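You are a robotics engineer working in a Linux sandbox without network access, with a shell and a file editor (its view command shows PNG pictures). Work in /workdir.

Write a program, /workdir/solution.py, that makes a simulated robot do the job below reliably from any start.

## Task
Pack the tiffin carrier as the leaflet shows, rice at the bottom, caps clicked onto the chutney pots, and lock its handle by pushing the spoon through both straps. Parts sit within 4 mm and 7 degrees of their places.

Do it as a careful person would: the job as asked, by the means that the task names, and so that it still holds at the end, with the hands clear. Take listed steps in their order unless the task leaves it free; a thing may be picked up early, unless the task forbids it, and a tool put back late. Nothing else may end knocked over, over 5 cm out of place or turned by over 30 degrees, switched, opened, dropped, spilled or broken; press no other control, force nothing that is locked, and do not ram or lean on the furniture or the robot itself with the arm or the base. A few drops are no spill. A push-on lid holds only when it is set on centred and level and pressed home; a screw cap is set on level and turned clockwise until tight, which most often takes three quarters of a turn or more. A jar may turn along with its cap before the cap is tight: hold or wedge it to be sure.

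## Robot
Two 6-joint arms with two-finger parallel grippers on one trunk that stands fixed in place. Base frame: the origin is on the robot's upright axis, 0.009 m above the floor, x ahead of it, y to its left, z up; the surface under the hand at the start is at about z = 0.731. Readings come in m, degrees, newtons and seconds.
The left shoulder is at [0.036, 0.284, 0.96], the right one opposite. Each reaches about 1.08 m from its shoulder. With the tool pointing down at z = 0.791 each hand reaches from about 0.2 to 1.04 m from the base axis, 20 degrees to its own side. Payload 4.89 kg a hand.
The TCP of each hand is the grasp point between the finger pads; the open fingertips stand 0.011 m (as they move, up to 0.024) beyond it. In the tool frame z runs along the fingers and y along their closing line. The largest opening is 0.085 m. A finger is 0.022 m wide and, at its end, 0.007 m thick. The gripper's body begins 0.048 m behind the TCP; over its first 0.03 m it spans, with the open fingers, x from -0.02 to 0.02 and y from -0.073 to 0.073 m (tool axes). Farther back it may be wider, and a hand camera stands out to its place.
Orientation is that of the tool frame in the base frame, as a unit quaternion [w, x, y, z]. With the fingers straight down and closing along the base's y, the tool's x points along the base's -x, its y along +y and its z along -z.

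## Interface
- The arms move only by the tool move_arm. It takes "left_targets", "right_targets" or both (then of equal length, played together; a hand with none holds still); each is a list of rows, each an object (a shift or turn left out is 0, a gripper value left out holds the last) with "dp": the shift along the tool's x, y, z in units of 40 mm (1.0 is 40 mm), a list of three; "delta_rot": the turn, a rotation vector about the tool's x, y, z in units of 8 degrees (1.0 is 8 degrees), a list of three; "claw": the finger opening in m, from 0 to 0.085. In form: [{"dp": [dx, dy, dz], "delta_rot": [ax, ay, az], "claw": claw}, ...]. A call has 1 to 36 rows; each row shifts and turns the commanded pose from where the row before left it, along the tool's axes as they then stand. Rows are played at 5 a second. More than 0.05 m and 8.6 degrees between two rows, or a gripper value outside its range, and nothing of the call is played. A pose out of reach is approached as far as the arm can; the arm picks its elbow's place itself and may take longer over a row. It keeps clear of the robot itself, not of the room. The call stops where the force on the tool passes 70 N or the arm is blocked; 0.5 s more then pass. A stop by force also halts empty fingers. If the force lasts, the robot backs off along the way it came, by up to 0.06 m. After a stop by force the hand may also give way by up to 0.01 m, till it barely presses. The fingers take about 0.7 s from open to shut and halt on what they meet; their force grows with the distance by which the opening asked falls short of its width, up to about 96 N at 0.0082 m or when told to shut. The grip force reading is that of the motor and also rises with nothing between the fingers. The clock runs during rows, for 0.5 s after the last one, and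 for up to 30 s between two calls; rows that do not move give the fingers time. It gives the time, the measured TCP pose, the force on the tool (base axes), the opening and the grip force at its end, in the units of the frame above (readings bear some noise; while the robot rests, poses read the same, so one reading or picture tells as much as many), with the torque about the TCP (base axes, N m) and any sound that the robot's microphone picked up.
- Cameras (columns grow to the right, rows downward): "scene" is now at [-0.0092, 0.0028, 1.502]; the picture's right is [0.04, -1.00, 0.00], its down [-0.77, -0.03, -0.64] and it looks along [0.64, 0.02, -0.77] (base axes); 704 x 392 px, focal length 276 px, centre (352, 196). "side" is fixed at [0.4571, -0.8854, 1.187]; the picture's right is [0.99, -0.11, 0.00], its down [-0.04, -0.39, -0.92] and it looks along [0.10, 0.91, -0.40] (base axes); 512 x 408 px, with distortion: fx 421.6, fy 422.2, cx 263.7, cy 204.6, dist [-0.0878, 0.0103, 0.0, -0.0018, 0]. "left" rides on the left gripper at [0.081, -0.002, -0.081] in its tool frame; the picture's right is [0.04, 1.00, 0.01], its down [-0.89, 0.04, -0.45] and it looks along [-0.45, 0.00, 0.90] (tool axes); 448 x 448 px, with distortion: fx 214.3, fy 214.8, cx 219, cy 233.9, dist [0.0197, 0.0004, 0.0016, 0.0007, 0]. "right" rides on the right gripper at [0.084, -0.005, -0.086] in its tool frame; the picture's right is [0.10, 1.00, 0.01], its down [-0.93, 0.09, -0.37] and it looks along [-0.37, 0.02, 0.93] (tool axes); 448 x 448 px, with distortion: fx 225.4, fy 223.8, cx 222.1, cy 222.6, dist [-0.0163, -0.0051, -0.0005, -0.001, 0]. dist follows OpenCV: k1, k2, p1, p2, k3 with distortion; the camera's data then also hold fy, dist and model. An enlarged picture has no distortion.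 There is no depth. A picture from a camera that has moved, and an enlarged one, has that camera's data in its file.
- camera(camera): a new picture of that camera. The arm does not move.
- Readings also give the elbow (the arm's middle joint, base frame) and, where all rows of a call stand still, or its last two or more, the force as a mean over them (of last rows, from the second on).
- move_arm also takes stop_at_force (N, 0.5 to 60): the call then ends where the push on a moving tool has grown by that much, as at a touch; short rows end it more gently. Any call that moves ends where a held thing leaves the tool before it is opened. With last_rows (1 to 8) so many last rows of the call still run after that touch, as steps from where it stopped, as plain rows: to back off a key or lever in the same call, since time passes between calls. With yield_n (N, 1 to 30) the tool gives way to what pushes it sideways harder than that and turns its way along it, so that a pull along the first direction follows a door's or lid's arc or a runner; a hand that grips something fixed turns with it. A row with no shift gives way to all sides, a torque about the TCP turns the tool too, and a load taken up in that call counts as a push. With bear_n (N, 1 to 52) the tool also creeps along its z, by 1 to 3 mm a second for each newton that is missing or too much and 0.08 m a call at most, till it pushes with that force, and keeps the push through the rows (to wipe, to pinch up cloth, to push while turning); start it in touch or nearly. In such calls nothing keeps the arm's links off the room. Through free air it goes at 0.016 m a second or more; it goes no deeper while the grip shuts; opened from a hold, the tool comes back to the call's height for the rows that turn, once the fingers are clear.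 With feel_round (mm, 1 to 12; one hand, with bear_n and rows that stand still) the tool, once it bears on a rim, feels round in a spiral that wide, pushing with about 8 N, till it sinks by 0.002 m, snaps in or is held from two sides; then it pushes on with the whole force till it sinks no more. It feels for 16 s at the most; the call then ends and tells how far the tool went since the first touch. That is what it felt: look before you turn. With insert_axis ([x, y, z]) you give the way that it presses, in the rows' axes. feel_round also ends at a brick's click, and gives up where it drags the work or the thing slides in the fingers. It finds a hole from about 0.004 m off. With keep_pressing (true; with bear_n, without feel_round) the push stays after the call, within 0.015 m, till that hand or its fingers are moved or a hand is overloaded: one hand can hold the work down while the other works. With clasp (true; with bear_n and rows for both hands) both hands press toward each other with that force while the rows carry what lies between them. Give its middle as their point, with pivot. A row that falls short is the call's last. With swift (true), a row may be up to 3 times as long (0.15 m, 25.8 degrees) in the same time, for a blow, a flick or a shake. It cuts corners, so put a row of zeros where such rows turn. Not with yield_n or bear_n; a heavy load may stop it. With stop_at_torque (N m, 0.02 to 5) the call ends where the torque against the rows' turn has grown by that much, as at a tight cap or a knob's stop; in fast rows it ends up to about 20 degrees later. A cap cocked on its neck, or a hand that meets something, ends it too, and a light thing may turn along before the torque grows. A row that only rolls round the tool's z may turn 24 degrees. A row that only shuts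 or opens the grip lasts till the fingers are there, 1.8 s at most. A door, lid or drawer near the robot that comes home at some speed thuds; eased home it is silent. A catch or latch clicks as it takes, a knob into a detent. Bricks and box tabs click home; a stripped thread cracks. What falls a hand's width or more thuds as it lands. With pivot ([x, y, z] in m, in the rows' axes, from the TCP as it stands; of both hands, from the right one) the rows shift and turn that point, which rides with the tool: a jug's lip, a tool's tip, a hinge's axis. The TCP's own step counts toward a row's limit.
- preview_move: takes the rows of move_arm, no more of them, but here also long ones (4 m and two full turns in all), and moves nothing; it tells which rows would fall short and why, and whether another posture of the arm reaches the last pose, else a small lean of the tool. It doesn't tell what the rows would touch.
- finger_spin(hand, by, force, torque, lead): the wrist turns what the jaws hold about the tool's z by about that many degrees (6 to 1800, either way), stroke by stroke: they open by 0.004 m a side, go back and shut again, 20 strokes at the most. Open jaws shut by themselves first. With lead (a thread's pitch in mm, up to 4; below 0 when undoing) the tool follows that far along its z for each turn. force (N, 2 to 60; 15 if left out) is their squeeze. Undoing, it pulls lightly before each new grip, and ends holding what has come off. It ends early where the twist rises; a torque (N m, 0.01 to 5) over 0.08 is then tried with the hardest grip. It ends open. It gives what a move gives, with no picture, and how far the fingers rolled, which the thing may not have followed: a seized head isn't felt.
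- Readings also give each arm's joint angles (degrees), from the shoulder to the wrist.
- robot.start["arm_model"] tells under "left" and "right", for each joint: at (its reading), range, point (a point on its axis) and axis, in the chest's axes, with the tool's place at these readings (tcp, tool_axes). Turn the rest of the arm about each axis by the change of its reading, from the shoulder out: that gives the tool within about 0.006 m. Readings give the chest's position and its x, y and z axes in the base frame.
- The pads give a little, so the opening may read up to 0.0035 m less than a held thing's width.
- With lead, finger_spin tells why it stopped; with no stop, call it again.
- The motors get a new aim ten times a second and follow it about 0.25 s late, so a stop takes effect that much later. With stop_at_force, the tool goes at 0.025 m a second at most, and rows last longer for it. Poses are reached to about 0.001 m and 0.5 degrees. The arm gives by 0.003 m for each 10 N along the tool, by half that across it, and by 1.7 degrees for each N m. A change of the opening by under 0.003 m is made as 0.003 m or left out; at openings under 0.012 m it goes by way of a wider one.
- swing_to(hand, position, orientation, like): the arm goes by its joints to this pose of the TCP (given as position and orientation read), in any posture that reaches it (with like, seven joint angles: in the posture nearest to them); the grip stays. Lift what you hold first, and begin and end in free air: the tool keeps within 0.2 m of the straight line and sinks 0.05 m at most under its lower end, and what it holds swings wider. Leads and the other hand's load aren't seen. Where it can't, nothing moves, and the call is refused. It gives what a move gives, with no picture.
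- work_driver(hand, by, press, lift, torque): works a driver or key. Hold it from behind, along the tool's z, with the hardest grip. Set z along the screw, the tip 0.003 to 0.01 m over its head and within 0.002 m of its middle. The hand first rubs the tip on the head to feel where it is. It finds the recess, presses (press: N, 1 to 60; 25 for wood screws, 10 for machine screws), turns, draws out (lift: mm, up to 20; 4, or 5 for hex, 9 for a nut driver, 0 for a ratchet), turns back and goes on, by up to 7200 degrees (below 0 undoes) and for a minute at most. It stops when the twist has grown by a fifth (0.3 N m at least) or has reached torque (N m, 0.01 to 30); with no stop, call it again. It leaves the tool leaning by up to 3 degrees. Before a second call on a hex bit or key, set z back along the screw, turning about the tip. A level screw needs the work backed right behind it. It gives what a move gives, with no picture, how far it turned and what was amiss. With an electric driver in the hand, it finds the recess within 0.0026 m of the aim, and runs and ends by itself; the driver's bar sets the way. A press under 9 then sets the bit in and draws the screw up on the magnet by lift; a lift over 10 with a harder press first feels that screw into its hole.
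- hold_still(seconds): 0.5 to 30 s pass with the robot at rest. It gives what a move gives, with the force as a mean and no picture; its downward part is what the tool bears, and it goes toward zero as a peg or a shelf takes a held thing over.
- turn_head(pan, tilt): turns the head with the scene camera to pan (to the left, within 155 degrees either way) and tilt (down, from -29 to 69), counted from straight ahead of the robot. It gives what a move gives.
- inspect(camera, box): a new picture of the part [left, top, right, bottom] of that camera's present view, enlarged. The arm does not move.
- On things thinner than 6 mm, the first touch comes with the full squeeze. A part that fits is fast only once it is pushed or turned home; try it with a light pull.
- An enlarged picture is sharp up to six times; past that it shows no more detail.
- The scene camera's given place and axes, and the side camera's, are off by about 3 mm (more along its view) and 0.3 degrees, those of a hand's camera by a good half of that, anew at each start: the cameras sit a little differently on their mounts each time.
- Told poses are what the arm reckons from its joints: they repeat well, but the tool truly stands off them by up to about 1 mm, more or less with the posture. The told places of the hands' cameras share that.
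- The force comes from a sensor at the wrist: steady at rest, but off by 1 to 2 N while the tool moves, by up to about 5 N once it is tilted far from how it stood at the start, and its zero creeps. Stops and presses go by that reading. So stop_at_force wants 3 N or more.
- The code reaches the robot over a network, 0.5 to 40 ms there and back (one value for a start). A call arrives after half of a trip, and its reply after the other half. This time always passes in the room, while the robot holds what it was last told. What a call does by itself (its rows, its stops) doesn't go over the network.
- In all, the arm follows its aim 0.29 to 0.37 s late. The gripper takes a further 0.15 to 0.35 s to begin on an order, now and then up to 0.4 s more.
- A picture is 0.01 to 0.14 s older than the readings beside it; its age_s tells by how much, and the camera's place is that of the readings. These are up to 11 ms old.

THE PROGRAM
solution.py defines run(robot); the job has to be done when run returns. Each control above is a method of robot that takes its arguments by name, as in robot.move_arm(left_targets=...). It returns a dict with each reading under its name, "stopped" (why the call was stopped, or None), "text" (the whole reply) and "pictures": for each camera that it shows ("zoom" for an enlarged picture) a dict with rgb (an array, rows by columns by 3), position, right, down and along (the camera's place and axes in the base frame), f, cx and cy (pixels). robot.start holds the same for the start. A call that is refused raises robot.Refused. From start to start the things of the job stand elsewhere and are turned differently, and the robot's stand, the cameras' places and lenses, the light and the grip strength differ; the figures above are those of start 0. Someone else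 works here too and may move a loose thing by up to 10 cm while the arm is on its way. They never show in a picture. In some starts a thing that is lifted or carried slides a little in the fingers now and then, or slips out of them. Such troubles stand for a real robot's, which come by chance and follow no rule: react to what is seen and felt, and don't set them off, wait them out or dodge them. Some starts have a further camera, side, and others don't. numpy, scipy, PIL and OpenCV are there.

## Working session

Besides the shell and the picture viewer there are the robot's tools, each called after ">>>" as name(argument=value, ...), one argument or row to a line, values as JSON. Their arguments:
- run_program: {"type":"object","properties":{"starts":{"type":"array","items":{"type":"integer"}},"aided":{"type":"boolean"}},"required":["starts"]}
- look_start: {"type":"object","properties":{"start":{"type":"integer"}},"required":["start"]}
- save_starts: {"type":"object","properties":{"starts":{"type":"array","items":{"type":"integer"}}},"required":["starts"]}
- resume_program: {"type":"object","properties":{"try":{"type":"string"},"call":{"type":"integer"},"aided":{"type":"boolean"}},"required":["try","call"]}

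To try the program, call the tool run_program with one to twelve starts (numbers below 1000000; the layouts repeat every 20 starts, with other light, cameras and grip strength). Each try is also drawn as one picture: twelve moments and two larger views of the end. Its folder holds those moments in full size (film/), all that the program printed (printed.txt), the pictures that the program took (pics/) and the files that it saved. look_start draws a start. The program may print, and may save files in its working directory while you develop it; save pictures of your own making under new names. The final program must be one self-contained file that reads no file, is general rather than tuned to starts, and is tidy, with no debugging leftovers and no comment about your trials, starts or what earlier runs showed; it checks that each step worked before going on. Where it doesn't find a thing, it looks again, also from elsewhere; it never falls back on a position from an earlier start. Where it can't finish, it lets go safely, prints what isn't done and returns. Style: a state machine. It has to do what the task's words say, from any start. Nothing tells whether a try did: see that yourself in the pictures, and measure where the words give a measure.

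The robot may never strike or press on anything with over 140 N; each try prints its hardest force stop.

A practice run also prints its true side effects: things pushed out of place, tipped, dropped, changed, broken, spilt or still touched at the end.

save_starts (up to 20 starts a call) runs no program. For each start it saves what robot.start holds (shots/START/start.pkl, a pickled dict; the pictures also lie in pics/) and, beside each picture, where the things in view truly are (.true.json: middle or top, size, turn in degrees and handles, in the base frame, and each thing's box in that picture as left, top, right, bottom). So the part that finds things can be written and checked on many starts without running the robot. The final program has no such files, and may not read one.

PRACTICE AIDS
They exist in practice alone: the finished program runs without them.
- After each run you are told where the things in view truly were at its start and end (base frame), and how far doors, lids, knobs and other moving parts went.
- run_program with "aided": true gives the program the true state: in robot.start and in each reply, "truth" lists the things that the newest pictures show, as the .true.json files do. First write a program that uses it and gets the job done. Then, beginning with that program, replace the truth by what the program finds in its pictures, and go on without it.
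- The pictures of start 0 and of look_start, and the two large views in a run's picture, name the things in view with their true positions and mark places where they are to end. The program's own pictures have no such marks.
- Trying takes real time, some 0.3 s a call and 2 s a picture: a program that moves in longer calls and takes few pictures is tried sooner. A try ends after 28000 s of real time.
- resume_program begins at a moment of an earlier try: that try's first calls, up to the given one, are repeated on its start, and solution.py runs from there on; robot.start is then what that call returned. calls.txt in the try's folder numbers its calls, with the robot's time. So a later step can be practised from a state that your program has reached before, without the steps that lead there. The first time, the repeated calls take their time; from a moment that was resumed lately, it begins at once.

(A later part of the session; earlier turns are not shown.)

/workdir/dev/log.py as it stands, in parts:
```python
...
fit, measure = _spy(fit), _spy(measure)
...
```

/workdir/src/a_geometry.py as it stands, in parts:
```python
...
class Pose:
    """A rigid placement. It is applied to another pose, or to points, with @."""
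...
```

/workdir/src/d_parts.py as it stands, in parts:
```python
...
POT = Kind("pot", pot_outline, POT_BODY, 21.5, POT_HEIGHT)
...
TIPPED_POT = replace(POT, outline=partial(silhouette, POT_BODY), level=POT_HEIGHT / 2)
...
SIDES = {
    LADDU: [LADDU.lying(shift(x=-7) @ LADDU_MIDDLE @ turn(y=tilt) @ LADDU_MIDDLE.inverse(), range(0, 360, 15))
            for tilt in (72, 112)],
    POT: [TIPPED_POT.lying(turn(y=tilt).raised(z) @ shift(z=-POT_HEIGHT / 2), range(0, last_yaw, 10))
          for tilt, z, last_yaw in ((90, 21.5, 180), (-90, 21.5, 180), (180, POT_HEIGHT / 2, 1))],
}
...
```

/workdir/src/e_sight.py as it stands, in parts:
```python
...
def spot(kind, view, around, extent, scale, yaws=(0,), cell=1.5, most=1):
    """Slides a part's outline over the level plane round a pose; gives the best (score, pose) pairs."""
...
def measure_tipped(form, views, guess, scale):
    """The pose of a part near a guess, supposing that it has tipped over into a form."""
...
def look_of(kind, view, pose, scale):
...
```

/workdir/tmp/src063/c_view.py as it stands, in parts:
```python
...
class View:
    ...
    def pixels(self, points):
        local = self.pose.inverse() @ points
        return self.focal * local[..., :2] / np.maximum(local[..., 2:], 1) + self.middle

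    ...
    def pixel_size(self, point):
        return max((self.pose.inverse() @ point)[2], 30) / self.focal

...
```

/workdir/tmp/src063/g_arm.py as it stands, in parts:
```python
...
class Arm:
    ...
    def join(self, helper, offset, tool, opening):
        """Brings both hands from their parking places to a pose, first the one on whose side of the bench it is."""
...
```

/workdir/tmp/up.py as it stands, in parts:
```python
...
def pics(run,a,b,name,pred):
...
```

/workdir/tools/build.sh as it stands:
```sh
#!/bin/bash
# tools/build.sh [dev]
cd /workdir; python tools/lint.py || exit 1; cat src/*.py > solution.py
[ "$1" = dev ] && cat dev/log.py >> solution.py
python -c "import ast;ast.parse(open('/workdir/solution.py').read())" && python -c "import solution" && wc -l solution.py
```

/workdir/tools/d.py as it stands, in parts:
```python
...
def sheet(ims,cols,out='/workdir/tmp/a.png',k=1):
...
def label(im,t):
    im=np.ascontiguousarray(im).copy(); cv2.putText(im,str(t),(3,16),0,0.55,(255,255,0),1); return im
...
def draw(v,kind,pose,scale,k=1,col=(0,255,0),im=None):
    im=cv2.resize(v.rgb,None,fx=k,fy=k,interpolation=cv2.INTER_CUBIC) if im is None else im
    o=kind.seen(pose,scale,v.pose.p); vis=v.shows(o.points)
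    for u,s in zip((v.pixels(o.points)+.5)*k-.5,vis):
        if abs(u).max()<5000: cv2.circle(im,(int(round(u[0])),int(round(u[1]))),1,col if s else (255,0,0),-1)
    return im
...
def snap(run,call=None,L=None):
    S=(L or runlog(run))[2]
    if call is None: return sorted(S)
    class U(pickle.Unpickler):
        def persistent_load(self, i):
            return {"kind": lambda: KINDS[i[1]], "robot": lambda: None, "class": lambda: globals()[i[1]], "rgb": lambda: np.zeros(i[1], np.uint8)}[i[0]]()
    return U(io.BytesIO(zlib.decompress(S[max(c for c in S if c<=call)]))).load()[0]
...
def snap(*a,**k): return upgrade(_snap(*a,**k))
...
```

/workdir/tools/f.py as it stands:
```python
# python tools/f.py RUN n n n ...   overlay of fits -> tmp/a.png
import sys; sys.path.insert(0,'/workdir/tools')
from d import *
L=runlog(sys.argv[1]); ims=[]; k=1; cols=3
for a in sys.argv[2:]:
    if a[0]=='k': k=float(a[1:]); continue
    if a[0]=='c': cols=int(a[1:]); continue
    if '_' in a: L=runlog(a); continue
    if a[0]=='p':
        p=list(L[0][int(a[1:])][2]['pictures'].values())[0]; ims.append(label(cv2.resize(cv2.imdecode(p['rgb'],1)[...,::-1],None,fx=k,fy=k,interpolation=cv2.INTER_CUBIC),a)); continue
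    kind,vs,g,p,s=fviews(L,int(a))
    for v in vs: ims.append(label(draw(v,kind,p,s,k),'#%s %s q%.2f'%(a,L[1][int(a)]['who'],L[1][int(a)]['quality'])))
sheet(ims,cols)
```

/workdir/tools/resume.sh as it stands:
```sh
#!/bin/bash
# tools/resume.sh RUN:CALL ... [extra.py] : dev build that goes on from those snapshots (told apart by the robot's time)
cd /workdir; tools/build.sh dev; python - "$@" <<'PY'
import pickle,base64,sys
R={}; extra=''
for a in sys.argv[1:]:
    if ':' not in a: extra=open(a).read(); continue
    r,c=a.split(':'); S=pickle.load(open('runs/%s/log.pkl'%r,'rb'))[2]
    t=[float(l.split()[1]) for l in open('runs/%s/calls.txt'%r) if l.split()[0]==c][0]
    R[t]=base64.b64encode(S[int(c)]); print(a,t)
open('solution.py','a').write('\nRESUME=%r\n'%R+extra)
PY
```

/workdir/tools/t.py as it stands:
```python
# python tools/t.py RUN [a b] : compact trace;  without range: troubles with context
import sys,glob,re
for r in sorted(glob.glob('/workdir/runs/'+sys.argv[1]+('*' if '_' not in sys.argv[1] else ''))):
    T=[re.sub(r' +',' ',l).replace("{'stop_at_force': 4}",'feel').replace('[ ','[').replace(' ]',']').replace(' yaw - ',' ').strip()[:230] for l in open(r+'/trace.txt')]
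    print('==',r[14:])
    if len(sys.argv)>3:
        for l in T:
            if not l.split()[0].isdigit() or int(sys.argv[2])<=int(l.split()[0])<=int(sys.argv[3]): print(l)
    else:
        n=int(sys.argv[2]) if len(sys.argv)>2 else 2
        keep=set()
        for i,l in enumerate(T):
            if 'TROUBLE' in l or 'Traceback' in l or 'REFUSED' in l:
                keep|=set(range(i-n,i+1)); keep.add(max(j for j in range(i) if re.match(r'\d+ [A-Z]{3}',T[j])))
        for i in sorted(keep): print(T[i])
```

```bash
cd /workdir && cat > tmp/v3.py <<'EOF'
exec(open('/workdir/tmp/up.py').read().split("if __name__")[0])
import time
ims=[]
for run,a,b in (('063_start233',336,420),('062_start113',330,413),('035_start104',240,330),('035_start105',240,340)):
    P,out=pics(run,a,b,'chutney',lambda t:t['tilt']>40); s=P.bench.scale
    print(run,s,P.bench.board.p)
    for i,cam,v,t in out[:12]:
        c=1000*np.array(t['centre']); around=np.r_[c[:2],P.bench.board.p[2]]
        res=[]
        for form in SIDES[POT]:
            cell=2.5 if len(form.yaws)>1 else 1.5
            sc,pose=spot(form,v,Pose(around),(25,25),s,form.yaws,cell,1)[0]
            lk=look_of(TIPPED_POT,v,pose,s)
            f=fit(form,[v],pose,s,(4,4,0,0,0,3*bool(form.period),0.03))
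            res.append('%.2f w%.2f c%.1f r%.2f q%.2f'%(sc,lk.warmth,lk.contrast,lk.roughness,f.quality))
        print('  ',i,cam,t['tilt'],' | '.join(res))
    for (i,cam,v,t),(j,cam2,w,_) in zip(out,out[1:]):
        if j-i>2 or 'scene' in (cam,cam2): continue
        c=1000*np.array(t['centre']); g=Pose(np.r_[c[:2]+(3,-4),P.bench.board.p[2]])
        t0=time.time(); f=measure(TIPPED_POT,[v,w],g,s)
        print('   pair',i,j,'q %.2f tilt %.1f'%(f.quality,f.pose.tilt),'axis',f.pose.axes[:,2],'err',f.pose@(0,0,13.5*s)-c,'%.1fs'%(time.time()-t0),[round(measure_tipped(fo,[v,w],g,s).quality,2) for fo in SIDES[POT]])
        for x in (v,w):
            im=draw(x,TIPPED_POT,f.pose,s,2); u=(x.pixels(c)+.5)*2; h=2*40/x.pixel_size(c)
            ims.append(label(cv2.resize(cv2.getRectSubPix(im,(int(2*h),int(2*h)),tuple(map(float,u))),(180,180),interpolation=cv2.INTER_AREA),'%s %d'%(run[-3:],i)))
sheet(ims,8)
EOF
python tmp/v3.py
```

```text
063_start233 0.9916125812926032 [633.32 -76.62 748.7 ]
   357 left 90 0.88 w0.06 c1.8 r0.12 q0.92 | 0.86 w0.06 c1.8 r0.12 q0.84 | 0.38 w0.07 c1.5 r0.33 q0.25
   359 left 90 0.58 w0.06 c1.1 r0.38 q0.23 | 0.58 w0.06 c1.1 r0.38 q0.22 | 0.39 w0.04 c1.4 r0.07 q0.40
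   372 left 90 0.76 w0.06 c1.5 r0.26 q0.71 | 0.72 w0.06 c1.5 r0.26 q0.61 | 0.47 w0.06 c1.5 r0.42 q0.35
   374 left 90 0.84 w0.08 c1.4 r0.52 q0.40 | 0.82 w0.08 c1.4 r0.52 q0.30 | 0.47 w0.07 c1.5 r0.36 q0.30
   376 left 90 0.91 w0.06 c1.9 r0.08 q0.99 | 0.89 w0.06 c1.9 r0.08 q0.82 | 0.42 w0.06 c1.6 r0.62 q0.42
   378 left 90 0.75 w0.10 c1.4 r0.31 q0.96 | 0.71 w0.09 c1.6 r0.29 q0.79 | 0.64 w0.06 c1.7 r0.30 q0.37
   380 scene 90 0.50 w0.80 c1.0 r0.59 q0.29 | 0.52 w0.82 c0.9 r0.58 q0.27 | 0.33 w0.76 c1.1 r0.41 q0.27
   381 scene 90 0.50 w0.77 c1.0 r0.54 q0.25 | 0.50 w0.80 c1.0 r0.55 q0.18 | 0.32 w0.16 c1.1 r0.42 q0.26
   382 scene 90 0.55 w0.81 c1.0 r0.62 q0.23 | 0.56 w0.83 c0.9 r0.62 q0.27 | 0.35 w0.79 c1.1 r0.40 q0.27
   383 scene 90 0.51 w0.81 c1.0 r0.49 q0.27 | 0.52 w0.81 c1.0 r0.47 q0.23 | 0.32 w0.24 c1.1 r0.41 q0.19
   393 left 90 0.87 w0.09 c1.5 r0.24 q0.98 | 0.89 w0.07 c1.7 r0.24 q0.78 | 0.58 w0.07 c1.7 r0.26 q0.27
   395 left 90 0.86 w0.06 c1.8 r0.09 q0.92 | 0.85 w0.06 c1.8 r0.09 q0.83 | 0.44 w0.06 c1.8 r0.20 q0.35
   pair 357 359 q 0.56 tilt 89.4 axis [-0.96  0.28  0.01] err [-0.09  0.05 -1.  ] 0.3s [np.float64(0.56), np.float64(0.49), np.float64(0.36)]
   pair 372 374 q 0.73 tilt 89.9 axis [-0.96  0.28  0.  ] err [ 0.13 -0.39  0.04] 0.3s [np.float64(0.56), np.float64(0.73), np.float64(0.26)]
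   pair 374 376 q 0.85 tilt 89.8 axis [-0.96  0.28  0.  ] err [ 0.18 -0.12 -0.2 ] 0.3s [np.float64(0.85), np.float64(0.63), np.float64(0.39)]
   pair 376 378 q 0.98 tilt 90.1 axis [-0.96  0.28 -0.  ] err [ 0.31 -0.09 -0.21] 0.3s [np.float64(0.98), np.float64(0.76), np.float64(0.41)]
   pair 393 395 q 0.93 tilt 90.0 axis [-0.96  0.28 -0.  ] err [ 0.07  0.01 -0.19] 0.3s [np.float64(0.93), np.float64(0.78), np.float64(0.31)]
062_start113 0.9935261347162431 [633.45 -76.69 749.05]
   375 left 180 0.77 w-0.01 c1.8 r0.08 q0.36 | 0.80 w-0.01 c1.7 r0.18 q0.33 | 0.80 w-0.01 c1.8 r0.05 q0.81
   377 scene 180 0.68 w0.08 c1.7 r0.33 q0.34 | 0.68 w0.08 c1.7 r0.33 q0.37 | 0.58 w0.07 c2.0 r0.13 q0.48
   378 scene 180 0.68 w0.08 c1.7 r0.28 q0.34 | 0.67 w0.08 c1.7 r0.31 q0.24 | 0.59 w0.07 c2.0 r0.12 q0.40
   379 scene 180 0.69 w0.08 c1.7 r0.33 q0.34 | 0.71 w0.08 c1.7 r0.27 q0.26 | 0.59 w0.07 c2.0 r0.13 q0.49
   380 scene 180 0.69 w0.08 c1.7 r0.27 q0.34 | 0.69 w0.08 c1.7 r0.26 q0.25 | 0.56 w0.07 c2.0 r0.12 q0.38
   390 left 180 0.83 w-0.01 c1.9 r0.04 q0.35 | 0.82 w-0.01 c1.8 r0.04 q0.27 | 0.85 w-0.01 c1.8 r0.02 q0.77
   392 left 180 0.82 w-0.02 c1.8 r0.02 q0.25 | 0.78 w-0.02 c1.8 r0.02 q0.22 | 0.97 w-0.02 c1.9 r0.02 q0.91
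   410 left 180 0.83 w-0.01 c1.8 r0.03 q0.25 | 0.83 w-0.01 c1.8 r0.03 q0.32 | 0.92 w-0.01 c1.8 r0.03 q0.90
   pair 390 392 q 0.77 tilt 176.9 axis [-0.05  0.   -1.  ] err [-0.   -0.06 -2.02] 0.3s [np.float64(0.35), np.float64(0.36), np.float64(0.77)]
035_start104 1.030314182880355 [696.9    3.7  754.37]
   261 right 93 0.71 w0.07 c1.4 r0.18 q0.71 | 0.71 w0.07 c1.4 r0.18 q0.68 | 0.32 w0.07 c1.2 r0.42 q0.24
   263 right 93 0.71 w0.02 c1.5 r0.25 q0.28 | 0.68 w0.02 c1.5 r0.35 q0.24 | 0.48 w0.02 c1.6 r0.17 q0.26
   265 right 93 0.86 w0.02 c1.9 r0.25 q0.71 | 0.89 w0.02 c1.9 r0.28 q0.70 | 0.64 w0.02 c1.9 r0.25 q0.47
   270 scene 93 0.85 w0.05 c1.3 r0.21 q0.35 | 0.84 w0.06 c1.4 r0.22 q0.45 | 0.56 w0.03 c1.5 r0.25 q0.37
   271 scene 93 0.92 w0.06 c1.4 r0.28 q0.76 | 0.90 w0.11 c1.3 r0.26 q0.84 | 0.57 w0.03 c1.5 r0.27 q0.36
   272 scene 93 0.85 w0.06 c1.3 r0.18 q0.49 | 0.84 w0.08 c1.3 r0.21 q0.45 | 0.55 w0.04 c1.5 r0.21 q0.33
   298 right 93 0.72 w0.02 c1.2 r0.85 q0.28 | 0.75 w0.02 c1.2 r0.85 q0.28 | 0.56 w0.02 c1.8 r0.17 q0.31
   300 right 93 0.87 w0.02 c1.9 r0.24 q0.67 | 0.88 w0.02 c1.9 r0.24 q0.66 | 0.38 w0.02 c1.8 r0.26 q0.22
   311 scene 93 0.85 w0.05 c1.3 r0.23 q0.33 | 0.85 w0.07 c1.4 r0.23 q0.47 | 0.55 w0.04 c1.5 r0.26 q0.39
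   312 scene 93 0.92 w0.06 c1.4 r0.27 q0.75 | 0.90 w0.11 c1.3 r0.26 q0.84 | 0.57 w0.03 c1.5 r0.27 q0.37
   313 scene 93 0.85 w0.07 c1.3 r0.17 q0.48 | 0.85 w0.08 c1.3 r0.22 q0.44 | 0.56 w0.04 c1.5 r0.21 q0.38
   pair 261 263 q 0.77 tilt 92.1 axis [ 0.66 -0.75 -0.04] err [-0.84  0.43  0.17] 0.3s [np.float64(0.6), np.float64(0.77), np.float64(0.25)]
   pair 263 265 q 0.85 tilt 92.9 axis [ 0.65 -0.76 -0.05] err [-0.89  0.48  0.02] 0.3s [np.float64(0.69), np.float64(0.85), np.float64(0.27)]
   pair 298 300 q 0.86 tilt 92.9 axis [ 0.65 -0.76 -0.05] err [-1.27  0.6   1.01] 0.3s [np.float64(0.72), np.float64(0.86), np.float64(0.3)]
035_start105 1.0274775254382056 [653.07 -36.35 748.1 ]
   273 scene 90 0.47 w0.03 c1.4 r0.14 q0.16 | 0.49 w0.03 c1.4 r0.14 q0.17 | 0.36 w0.11 c1.0 r0.25 q0.19
   275 scene 90 0.46 w0.03 c1.4 r0.15 q0.19 | 0.47 w0.03 c1.4 r0.15 q0.19 | 0.35 w0.11 c1.0 r0.24 q0.18
   292 right 90 0.62 w0.04 c1.5 r0.17 q0.65 | 0.64 w0.04 c1.5 r0.17 q0.72 | 0.48 w0.04 c1.5 r0.26 q0.22
   294 right 90 0.49 w0.03 c1.4 r0.30 q0.10 | 0.47 w0.03 c1.3 r0.42 q0.08 | 0.38 w0.03 c1.4 r0.25 q0.16
   305 scene 90 0.47 w0.03 c1.5 r0.14 q0.19 | 0.49 w0.03 c1.5 r0.14 q0.17 | 0.34 w0.10 c1.0 r0.25 q0.15
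   307 scene 90 0.47 w0.03 c1.4 r0.15 q0.17 | 0.47 w0.03 c1.4 r0.15 q0.21 | 0.35 w0.10 c1.0 r0.24 q0.19
   325 right 90 0.62 w0.04 c1.5 r0.17 q0.60 | 0.64 w0.04 c1.5 r0.17 q0.71 | 0.47 w0.04 c1.5 r0.19 q0.33
   327 right 90 0.49 w0.03 c1.4 r0.38 q0.11 | 0.47 w0.04 c1.3 r0.44 q0.11 | 0.38 w0.03 c1.4 r0.21 q0.13
   pair 292 294 q 0.65 tilt 93.5 axis [ 0.96  0.26 -0.06] err [2.15 1.09 0.09] 0.3s [np.float64(0.65), np.float64(0.6), np.float64(0.34)]
   pair 325 327 q 0.65 tilt 93.4 axis [ 0.96  0.26 -0.06] err [ 2.1   0.95 -0.61] 0.3s [np.float64(0.65), np.float64(0.58), np.float64(0.36)]
```

View /workdir/tmp/a.png

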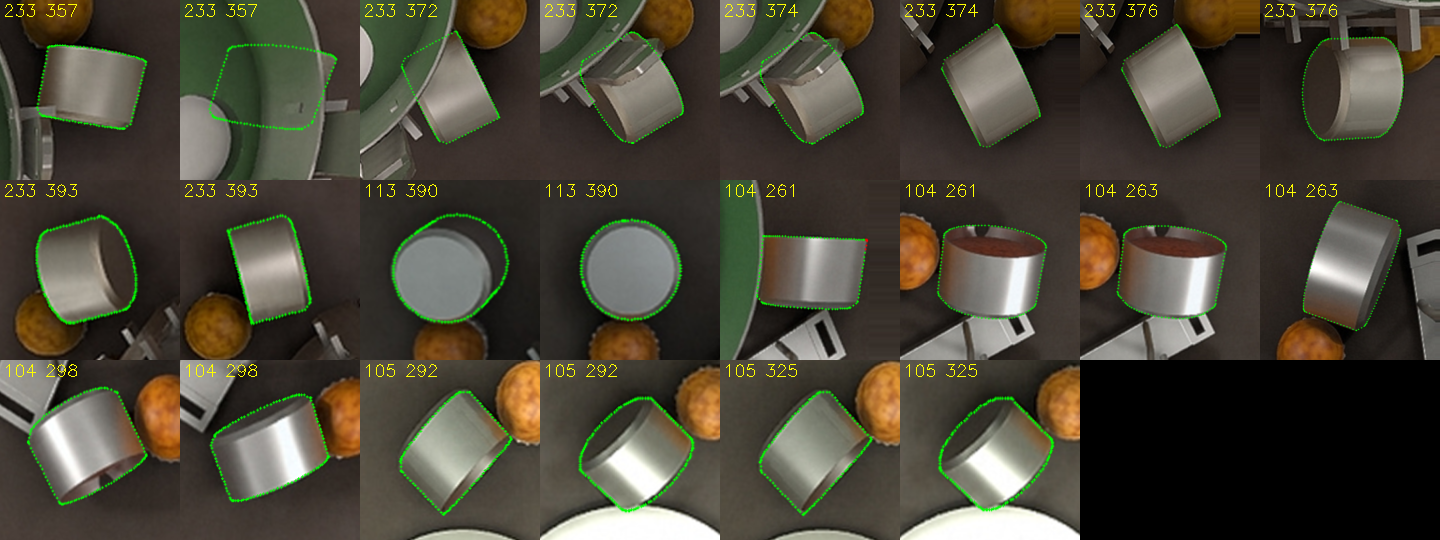

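```bash
cd /workdir && cat tmp/only.py; for r in 063_start233 062_start113 035_start104 035_start105 063_start231; do echo $r; grep -n "SEARCH" runs/$r/trace.txt | head -2; grep -B3 -m1 "SEARCH" runs/$r/trace.txt | cut -c1-150; done; python - <<'EOF'
exec(open('/workdir/tools/d.py').read())
for r in '063_start233 062_start113 035_start104 035_start105 063_start231'.split():
    print(r,[c for c in snap(r) if 250<c<420 or 515<c<530])
EOF
```

```text
_ch = Packer.choose
_pr = Packer.run
def _run_some(self, state=State.SURVEY):
    k = self.part.kind.proper
    last = [s for s in STEPS if s.kind is k and s.name not in self.packed and s.base in self.packed][:1]
    STEPS[:] = [s for s in STEPS if s.name in self.packed] + last
    self.troubles = 6
    return _pr(self, state)
Packer.run = _run_some
063_start233
344: 378 SEARCH pot 2 
348: 417 SEARCH pot 2 
 378   #88 look pot q 0.08 [706.3 -19.6 734.3] d [  1.7 -25.  -14.4] yaw 101.3 tilt 0.0  | err [ 84.3 -45.6 -22.2] yaw - tilt* 90
 378 !! TROUBLE it isn't where it was last seen
 378 RECOVER pot 2 
 378 SEARCH pot 2 
062_start113
343: 375 SEARCH pot 2 
347: 413 SEARCH pot 2 
 375   #88 look pot q 0.02 [698.3 -19.2 673.6] d [  3.5 -19.8 -75.4] yaw -127.1 tilt 0.0  | err [ 87.3 -61.2 -74.9] yaw - tilt* 180
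 375 !! TROUBLE it isn't where it was last seen
 375 RECOVER pot 2 
 375 SEARCH pot 2 
035_start104
304: 265 SEARCH pot 2 
308: 306 SEARCH pot 2 
 265   #75 look laddu q 0.88 [617.4 -62.5 753.9] d [ 3.   5.3 -0.5] yaw 0.0 tilt 0.0  | err [-0.6  0.5  1.4] yaw - tilt* 0
 265 !! TROUBLE it isn't where it was last seen
 265 RECOVER pot 2 
 265 SEARCH pot 2 
035_start105
286: 268 SEARCH pot 2 
290: 300 SEARCH pot 2 
 268   #77 look laddu q 0.90 [582.4  78.9 747.4] d [ 0.2 -0.  -1. ] yaw 0.0 tilt 0.0  | err [ 0.4 -0.1  0.9] yaw - tilt* 0
 268 !! TROUBLE it isn't where it was last seen
 268 RECOVER pot 2 
 268 SEARCH pot 2 
063_start231
447: 523 SEARCH laddu 2 
451: 566 SEARCH laddu 2 
 523   #124 remeasure green tin q 0.79 [749.2  32.7 845.5] d [ 0.2  0.1 -0.2] yaw 96.0 tilt 0.0  | err [ 1.2  0.7 -1. ] yaw -0.0 tilt* 0
 523   #125 remeasure straps q 0.87 [750.1  31.9 755.7] d [ 0.4  0.3 -0. ] yaw 95.7 tilt 0.0  
 523   #126 check laddu q 0.91 [746.3  70.  850.1] d [ 0.8 -1.6  0. ] yaw 96.0 tilt 0.0  | err [ 1.3  1.  -0.9] yaw - tilt* 0
 523 SEARCH laddu 2 
063_start233 [251, 263, 268, 278, 282, 286, 299, 304, 317, 321, 325, 335, 336, 341, 345, 355, 360, 370, 374, 378, 417]
062_start113 [258, 263, 273, 277, 281, 294, 299, 311, 315, 320, 330, 335, 345, 349, 355, 365, 366, 371, 375, 413]
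035_start104 [257, 261, 265, 306, 347, 388, 516, 520, 524]
035_start105 [253, 257, 263, 268, 300, 333, 337, 347, 350, 355, 359, 369, 374, 383, 387, 398, 402, 412, 415, 527]
063_start231 [254, 258, 270, 276, 286, 290, 294, 307, 312, 324, 328, 333, 343, 348, 358, 362, 367, 377, 382, 392, 396, 402, 412, 417, 519, 523]
```

```bash
cd /workdir && sed -i 's/self.troubles = 6/self.troubles = 3/' tmp/only.py && bash tools/resume.sh 063_start233:378 062_start113:375 035_start104:265 035_start105:268 063_start231:523 tmp/only.py
```

```text
2416 solution.py
063_start233:378 723.1
062_start113:375 739.1
035_start104:265 498.1
035_start105:268 534.3
063_start231:523 988.4
```

>>> resume_program(
  try="063_start233",
  call=378,
  aided=true,
)

```text
start 233: the program ran to its end; ended at 866 s after 74 calls; force stops 0; side effects: none; picture: runs/064_start233/film.png
truly, at the start (base frame, m): lemon rice tin middle [0.476, -0.242, 0.772], turned 23.0 degrees; quartered tiffin tin middle [0.689, 0.145, 0.772], turned -45.0 degrees; green lined tiffin tin middle [0.527, 0.121, 0.772], turned 6.0 degrees; small idli middle [0.462, 0.323, 0.754], turned -169.0 degrees; small idli middle [0.427, -0.357, 0.759], turned -58.0 degrees; small idli middle [0.712, 0.276, 0.759], turned 158.0 degrees; small idli middle [0.622, -0.401, 0.759], turned -95.0 degrees; chutney pot middle [0.563, 0.279, 0.762], turned 102.0 degrees; laddu middle [0.588, 0.014, 0.764], turned 168.0 degrees; chutney pot middle [0.647, 0.263, 0.762], turned -19.0 degrees; laddu middle [0.394, -0.073, 0.753], turned -47.0 degrees; tiffin lid middle [0.626, -0.282, 0.757], turned 0.0 degrees; tiffin carrier handle middle [0.522, -0.067, 0.776], turned 84.0 degrees; long locking spoon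 middle [0.447, -0.061, 0.761], turned -98.0 degrees; blue pot cap middle [0.49, -0.413, 0.754], turned 99.0 degrees; blue pot cap middle [0.774, -0.376, 0.743], turned 122.0 degrees
truly, at the end (base frame, m): lemon rice tin middle [0.633, -0.077, 0.775], turned 86.0 degrees; quartered tiffin tin middle [0.634, -0.075, 0.818], turned -95.0 degrees; green lined tiffin tin middle [0.634, -0.076, 0.86], turned -95.0 degrees; small idli middle [0.606, -0.099, 0.809], turned -5.0 degrees; small idli middle [0.656, -0.101, 0.809], turned -115.0 degrees; small idli middle [0.61, -0.047, 0.809], turned -115.0 degrees; small idli middle [0.662, -0.051, 0.809], turned -174.0 degrees; chutney pot middle [0.666, -0.079, 0.855], turned 127.0 degrees; laddu middle [0.588, 0.014, 0.764], turned 168.0 degrees; chutney pot middle [0.603, -0.074, 0.855], turned 169.0 degrees; laddu middle [0.394, -0.073, 0.753], turned -47.0 degrees; tiffin lid middle [0.626, -0.282, 0.757], turned 0.0 degrees; tiffin carrier handle middle [0.522, -0.067, 0.776], turned 84.0 degrees; long locking spoon middle [0.447, -0.061, 0.761], turned -98.0 degrees; blue pot cap middle [0.49, -0.413, 0.754], turned 99.0 degrees; blue pot cap middle [0.774, -0.376, 0.743], turned 122.0 degrees
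pot 2: it was set aside for a better grip
The tiffin carrier is packed and locked.
real 111 s, cpu 10 s, calls 75
```

```bash
cd /workdir; python tools/t.py 064_start233 0 62 | cut -c1-170
```

```text
== 064_start233
0 SEARCH pot 2
17 parts 8
17 LOOK pot 2 left
21 #0 look TIPPED_POT q 0.92 [635. 22.1 769.3] d [13.2 -4.1 20.6] yaw 163.5 tilt 90.1 | err [0.1 -0.1 -0.7] tilt* 90
21 #1 look laddu q 0.81 [588.6 14.4 747.9] d [-0. 0.1 -0.3] yaw 0.0 tilt 0.0 | err [0.6 0.4 -0.6] tilt* 0
21 PLAN pot 2
21 cost 1.53 [610.1 33.1 782.1] yaw -11 pitch -38.5 roll -15.0 way [0. 0. 45.] cpu 0.5
21 TAKE pot 2 left
24 #2 take TIPPED_POT q 0.83 [634.9 22.4 769.5] d [-0.1 0.3 0.2] yaw 163.5 tilt 90.1 | err [-0.1 0.2 -0.5] tilt* 90
25 l feel [609.4 33.1 813.5] F [1.1, -0.2, 1.7] w 52.6 g 0.0
26 l feel [609.6 32.8 782.7] F [1.0, -0.1, 2.2] w 52.6 g 0.3
27 l claw 43.9 [609.6 32.8 782.6] F [0.8, -0.1, 2.1] w 44.3 g 0.1
28 l claw 40.4 [609.6 32.8 782.7] F [1.1, -0.2, 2.1] w 42.5 g 22.6
29 l {'stop_at_force': 5} [609.4 32.9 827.3] F [1.5, -0.4, 0.3] w 42.5 g 22.6
30 #3 measure_load TIPPED_POT q 0.85 [634.7 22.5 814.1] d [0.2 0.6 -0.3] yaw 163.7 tilt 90.1 | err [-0.3 0.3 0.] tilt* 90
31 SET_ASIDE pot 2
34 l feel [455.3 -233. 796.3] F [0.2, 0.1, 0.8] w 42.5 g 22.8
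35 l feel [455.5 -232.9 776.1] F [0.2, -0.1, 2.5] w 42.5 g 22.1 TOUCH
36 l claw 46.1 [455.5 -232.9 776.] F [0.3, -0.3, 1.8] w 46.4 g 0.1
37 !! TROUBLE it was set aside for a better grip
37 RECOVER pot 2
37 LOOK pot 2 left
42 #4 look TIPPED_POT q 0.91 [468.1 -226.9 748.1] d [0.1 0.3 -0.6] yaw 9.0 tilt 0.0 | err [0.1 0.1 -0.4] tilt* 0
42 PLAN pot 2
42 cost 0.33 [468.1 -226.9 783.3] yaw 24 pitch -0.0 roll 0.0 way [0. 0. 45.] cpu 0.5
42 TAKE pot 2 right
46 #5 take pot q 0.99 [467.8 -227.3 748.5] d [-0.4 -0.4 0.4] yaw 9.0 tilt 0.0 | err [-0.2 -0.3 0.] tilt* 0
47 r feel [468.4 -227.8 815.] F [0.4, 1.2, 0.4] w 52.9 g 0.0
48 r feel [468.1 -228. 783.5] F [0.6, 0.8, 0.0] w 52.9 g 0.1
49 r claw 43.9 [468.2 -228. 783.5] F [0.4, 0.8, 0.2] w 43.9 g 0.3
50 r claw 40.4 [468.1 -228. 783.6] F [0.3, 1.1, 0.3] w 42.8 g 21.1
51 r {'stop_at_force': 5} [468. -227. 828.3] F [0.8, 1.3, -0.6] w 42.8 g 21.4
52 #6 measure_load pot q 0.99 [468.1 -227.2 793.3] d [0. -0. 0.] yaw 8.7 tilt 0.3 | err [0.1 -0.1 0.8] tilt* 0
53 AIM pot 2
58 #7 measure_load pot q 0.77 [699.4 -123.8 956.4] d [0.1 0.6 0.] yaw -19.8 tilt 0.4 | err [-0.6 0.3 -0.1] tilt* 0
58 #8 remeasure green tin q 0.86 [634.1 -75.8 836.8] d [0.1 0.1 0.2] yaw 85.3 tilt 0.0 | err [0.1 0.2 -0.2] yaw 0.3 tilt* 0
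58 #9 remeasure straps q 0.82 [633.1 -76.5 748.7] d [0.2 -0.2 0.] yaw 85.6 tilt 0.0
58 cost 0.25 [602.5 -74.1 876.3] yaw -5 pitch 0.5 roll -0.0 way [0. 0. 49.6] cpu 0.3
58 PLACE pot 2
60 r feel [601.7 -73.4 925.1] F [0.2, 0.9, -0.1] w 42.8 g 21.9
61 r feel [602.7 -73.7 926.] F [-0.4, 1.2, -0.2] w 42.8 g 21.6
62 #10 measure_load pot q 0.94 [602.5 -73.4 890.9] d [-0.3 -0.4 -0.1] yaw -19.8 tilt 0.3 | err [-0.5 0.5 0.4] tilt* 1
```

>>> resume_program(
  try="062_start113",
  call=375,
  aided=true,
)

```text
start 113: the program ran to its end; ended at 989 s after 171 calls; force stops 0; side effects: none; picture: runs/065_start113/film.png
truly, at the start (base frame, m): lemon rice tin middle [0.476, -0.242, 0.772], turned 23.0 degrees; quartered tiffin tin middle [0.689, 0.145, 0.772], turned -45.0 degrees; green lined tiffin tin middle [0.526, 0.121, 0.772], turned 6.0 degrees; small idli middle [0.462, 0.323, 0.754], turned -169.0 degrees; small idli middle [0.427, -0.356, 0.759], turned -58.0 degrees; small idli middle [0.712, 0.276, 0.759], turned 158.0 degrees; small idli middle [0.622, -0.401, 0.759], turned -95.0 degrees; chutney pot middle [0.563, 0.279, 0.762], turned 102.0 degrees; laddu middle [0.588, 0.014, 0.764], turned 168.0 degrees; chutney pot middle [0.647, 0.264, 0.762], turned -19.0 degrees; laddu middle [0.394, -0.072, 0.753], turned -47.0 degrees; tiffin lid middle [0.626, -0.281, 0.757], turned 0.0 degrees; tiffin carrier handle middle [0.522, -0.067, 0.776], turned 84.0 degrees; long locking spoon middle [0.447, -0.061, 0.761], turned -98.0 degrees; blue pot cap middle [0.491, -0.412, 0.754], turned 99.0 degrees; blue pot cap middle [0.774, -0.375, 0.743], turned 122.0 degrees
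truly, at the end (base frame, m): lemon rice tin middle [0.634, -0.077, 0.775], turned 86.0 degrees; quartered tiffin tin middle [0.634, -0.076, 0.818], turned -95.0 degrees; green lined tiffin tin middle [0.635, -0.077, 0.86], turned -95.0 degrees; small idli middle [0.606, -0.098, 0.809], turned 0.0 degrees; small idli middle [0.662, -0.052, 0.809], turned 162.0 degrees; small idli middle [0.61, -0.048, 0.809], turned -116.0 degrees; small idli middle [0.656, -0.102, 0.809], turned 81.0 degrees; chutney pot middle [0.611, 0.042, 0.762], turned -160.0 degrees; laddu middle [0.587, 0.014, 0.764], turned 169.0 degrees; chutney pot middle [0.666, -0.079, 0.855], turned -100.0 degrees; laddu middle [0.394, -0.072, 0.753], turned -47.0 degrees; tiffin lid middle [0.626, -0.281, 0.757], turned 0.0 degrees; tiffin carrier handle middle [0.522, -0.067, 0.776], turned 84.0 degrees; long locking spoon middle [0.447, -0.061, 0.761], turned -98.0 degrees; blue pot cap middle [0.491, -0.412, 0.754], turned 99.0 degrees; blue pot cap middle [0.774, -0.375, 0.743], turned 122.0 degrees
pot 2: it isn't where it was last seen
pot 2: it isn't where it was last seen
pot 2: it isn't where it was last seen
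pot 2: it isn't where it was last seen
pot 2: it isn't where it was last seen
pot 2: it isn't where it was last seen
pot 2: it isn't where it was last seen
pot 2: it isn't where it was last seen
pot 2: it isn't where it was last seen
Not done: pot 2
real 206 s, cpu 56 s, calls 172
```

```bash
cd /workdir && python tools/t.py 065_start113 0 80 | cut -c1-170; python tools/f.py 065_start113 0 1 2 3
```

```text
== 065_start113
0 SEARCH pot 2
17 parts 8
17 LOOK pot 2 left
21 #0 look TIPPED_POT q 0.51 [611. 42.6 745.7] d [-0.3 0.2 -3.4] yaw -0.1 tilt 0.0 | err [-0. 0.6 -2.8] tilt* 180
21 #1 look laddu q 0.85 [587.2 13.6 748.4] d [-1.7 -0.5 0.8] yaw 0.0 tilt 0.0 | err [0.2 -0.4 -0.1] tilt* 0
21 !! TROUBLE it isn't where it was last seen
21 RECOVER pot 2
21 SEARCH pot 2
34 parts 8
34 LOOK pot 2 left
38 #2 look TIPPED_POT q 0.31 [354.5 213.7 770.] d [29.5 -11.1 21.] yaw 173.5 tilt 87.0 | err [-269.9 173.2 8.7] tilt* 180
38 !! TROUBLE it isn't where it was last seen
38 RECOVER pot 2
38 SEARCH pot 2
51 parts 8
51 LOOK pot 2 left
55 #3 look TIPPED_POT q 0.04 [404.5 381.3 790.8] d [5.5 -5.6 41.7] yaw 82.4 tilt 0.0 | err [-206.5 339.3 42.3] tilt* 180
55 !! TROUBLE it isn't where it was last seen
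55 RECOVER pot 2
55 SEARCH pot 2
72 parts 8
72 LOOK pot 2 left
76 #4 look TIPPED_POT q 0.50 [610.9 42.6 744.9] d [0.5 1.8 -4.2] yaw 58.0 tilt 0.0 | err [-0.1 0.6 -3.6] tilt* 180
76 #5 look laddu q 0.85 [587.1 13.6 747.4] d [-0.1 0. -1.] yaw 0.0 tilt 0.0 | err [0.1 -0.4 -1.1] tilt* 0
76 !! TROUBLE it isn't where it was last seen
76 RECOVER pot 2
76 SEARCH pot 2
```

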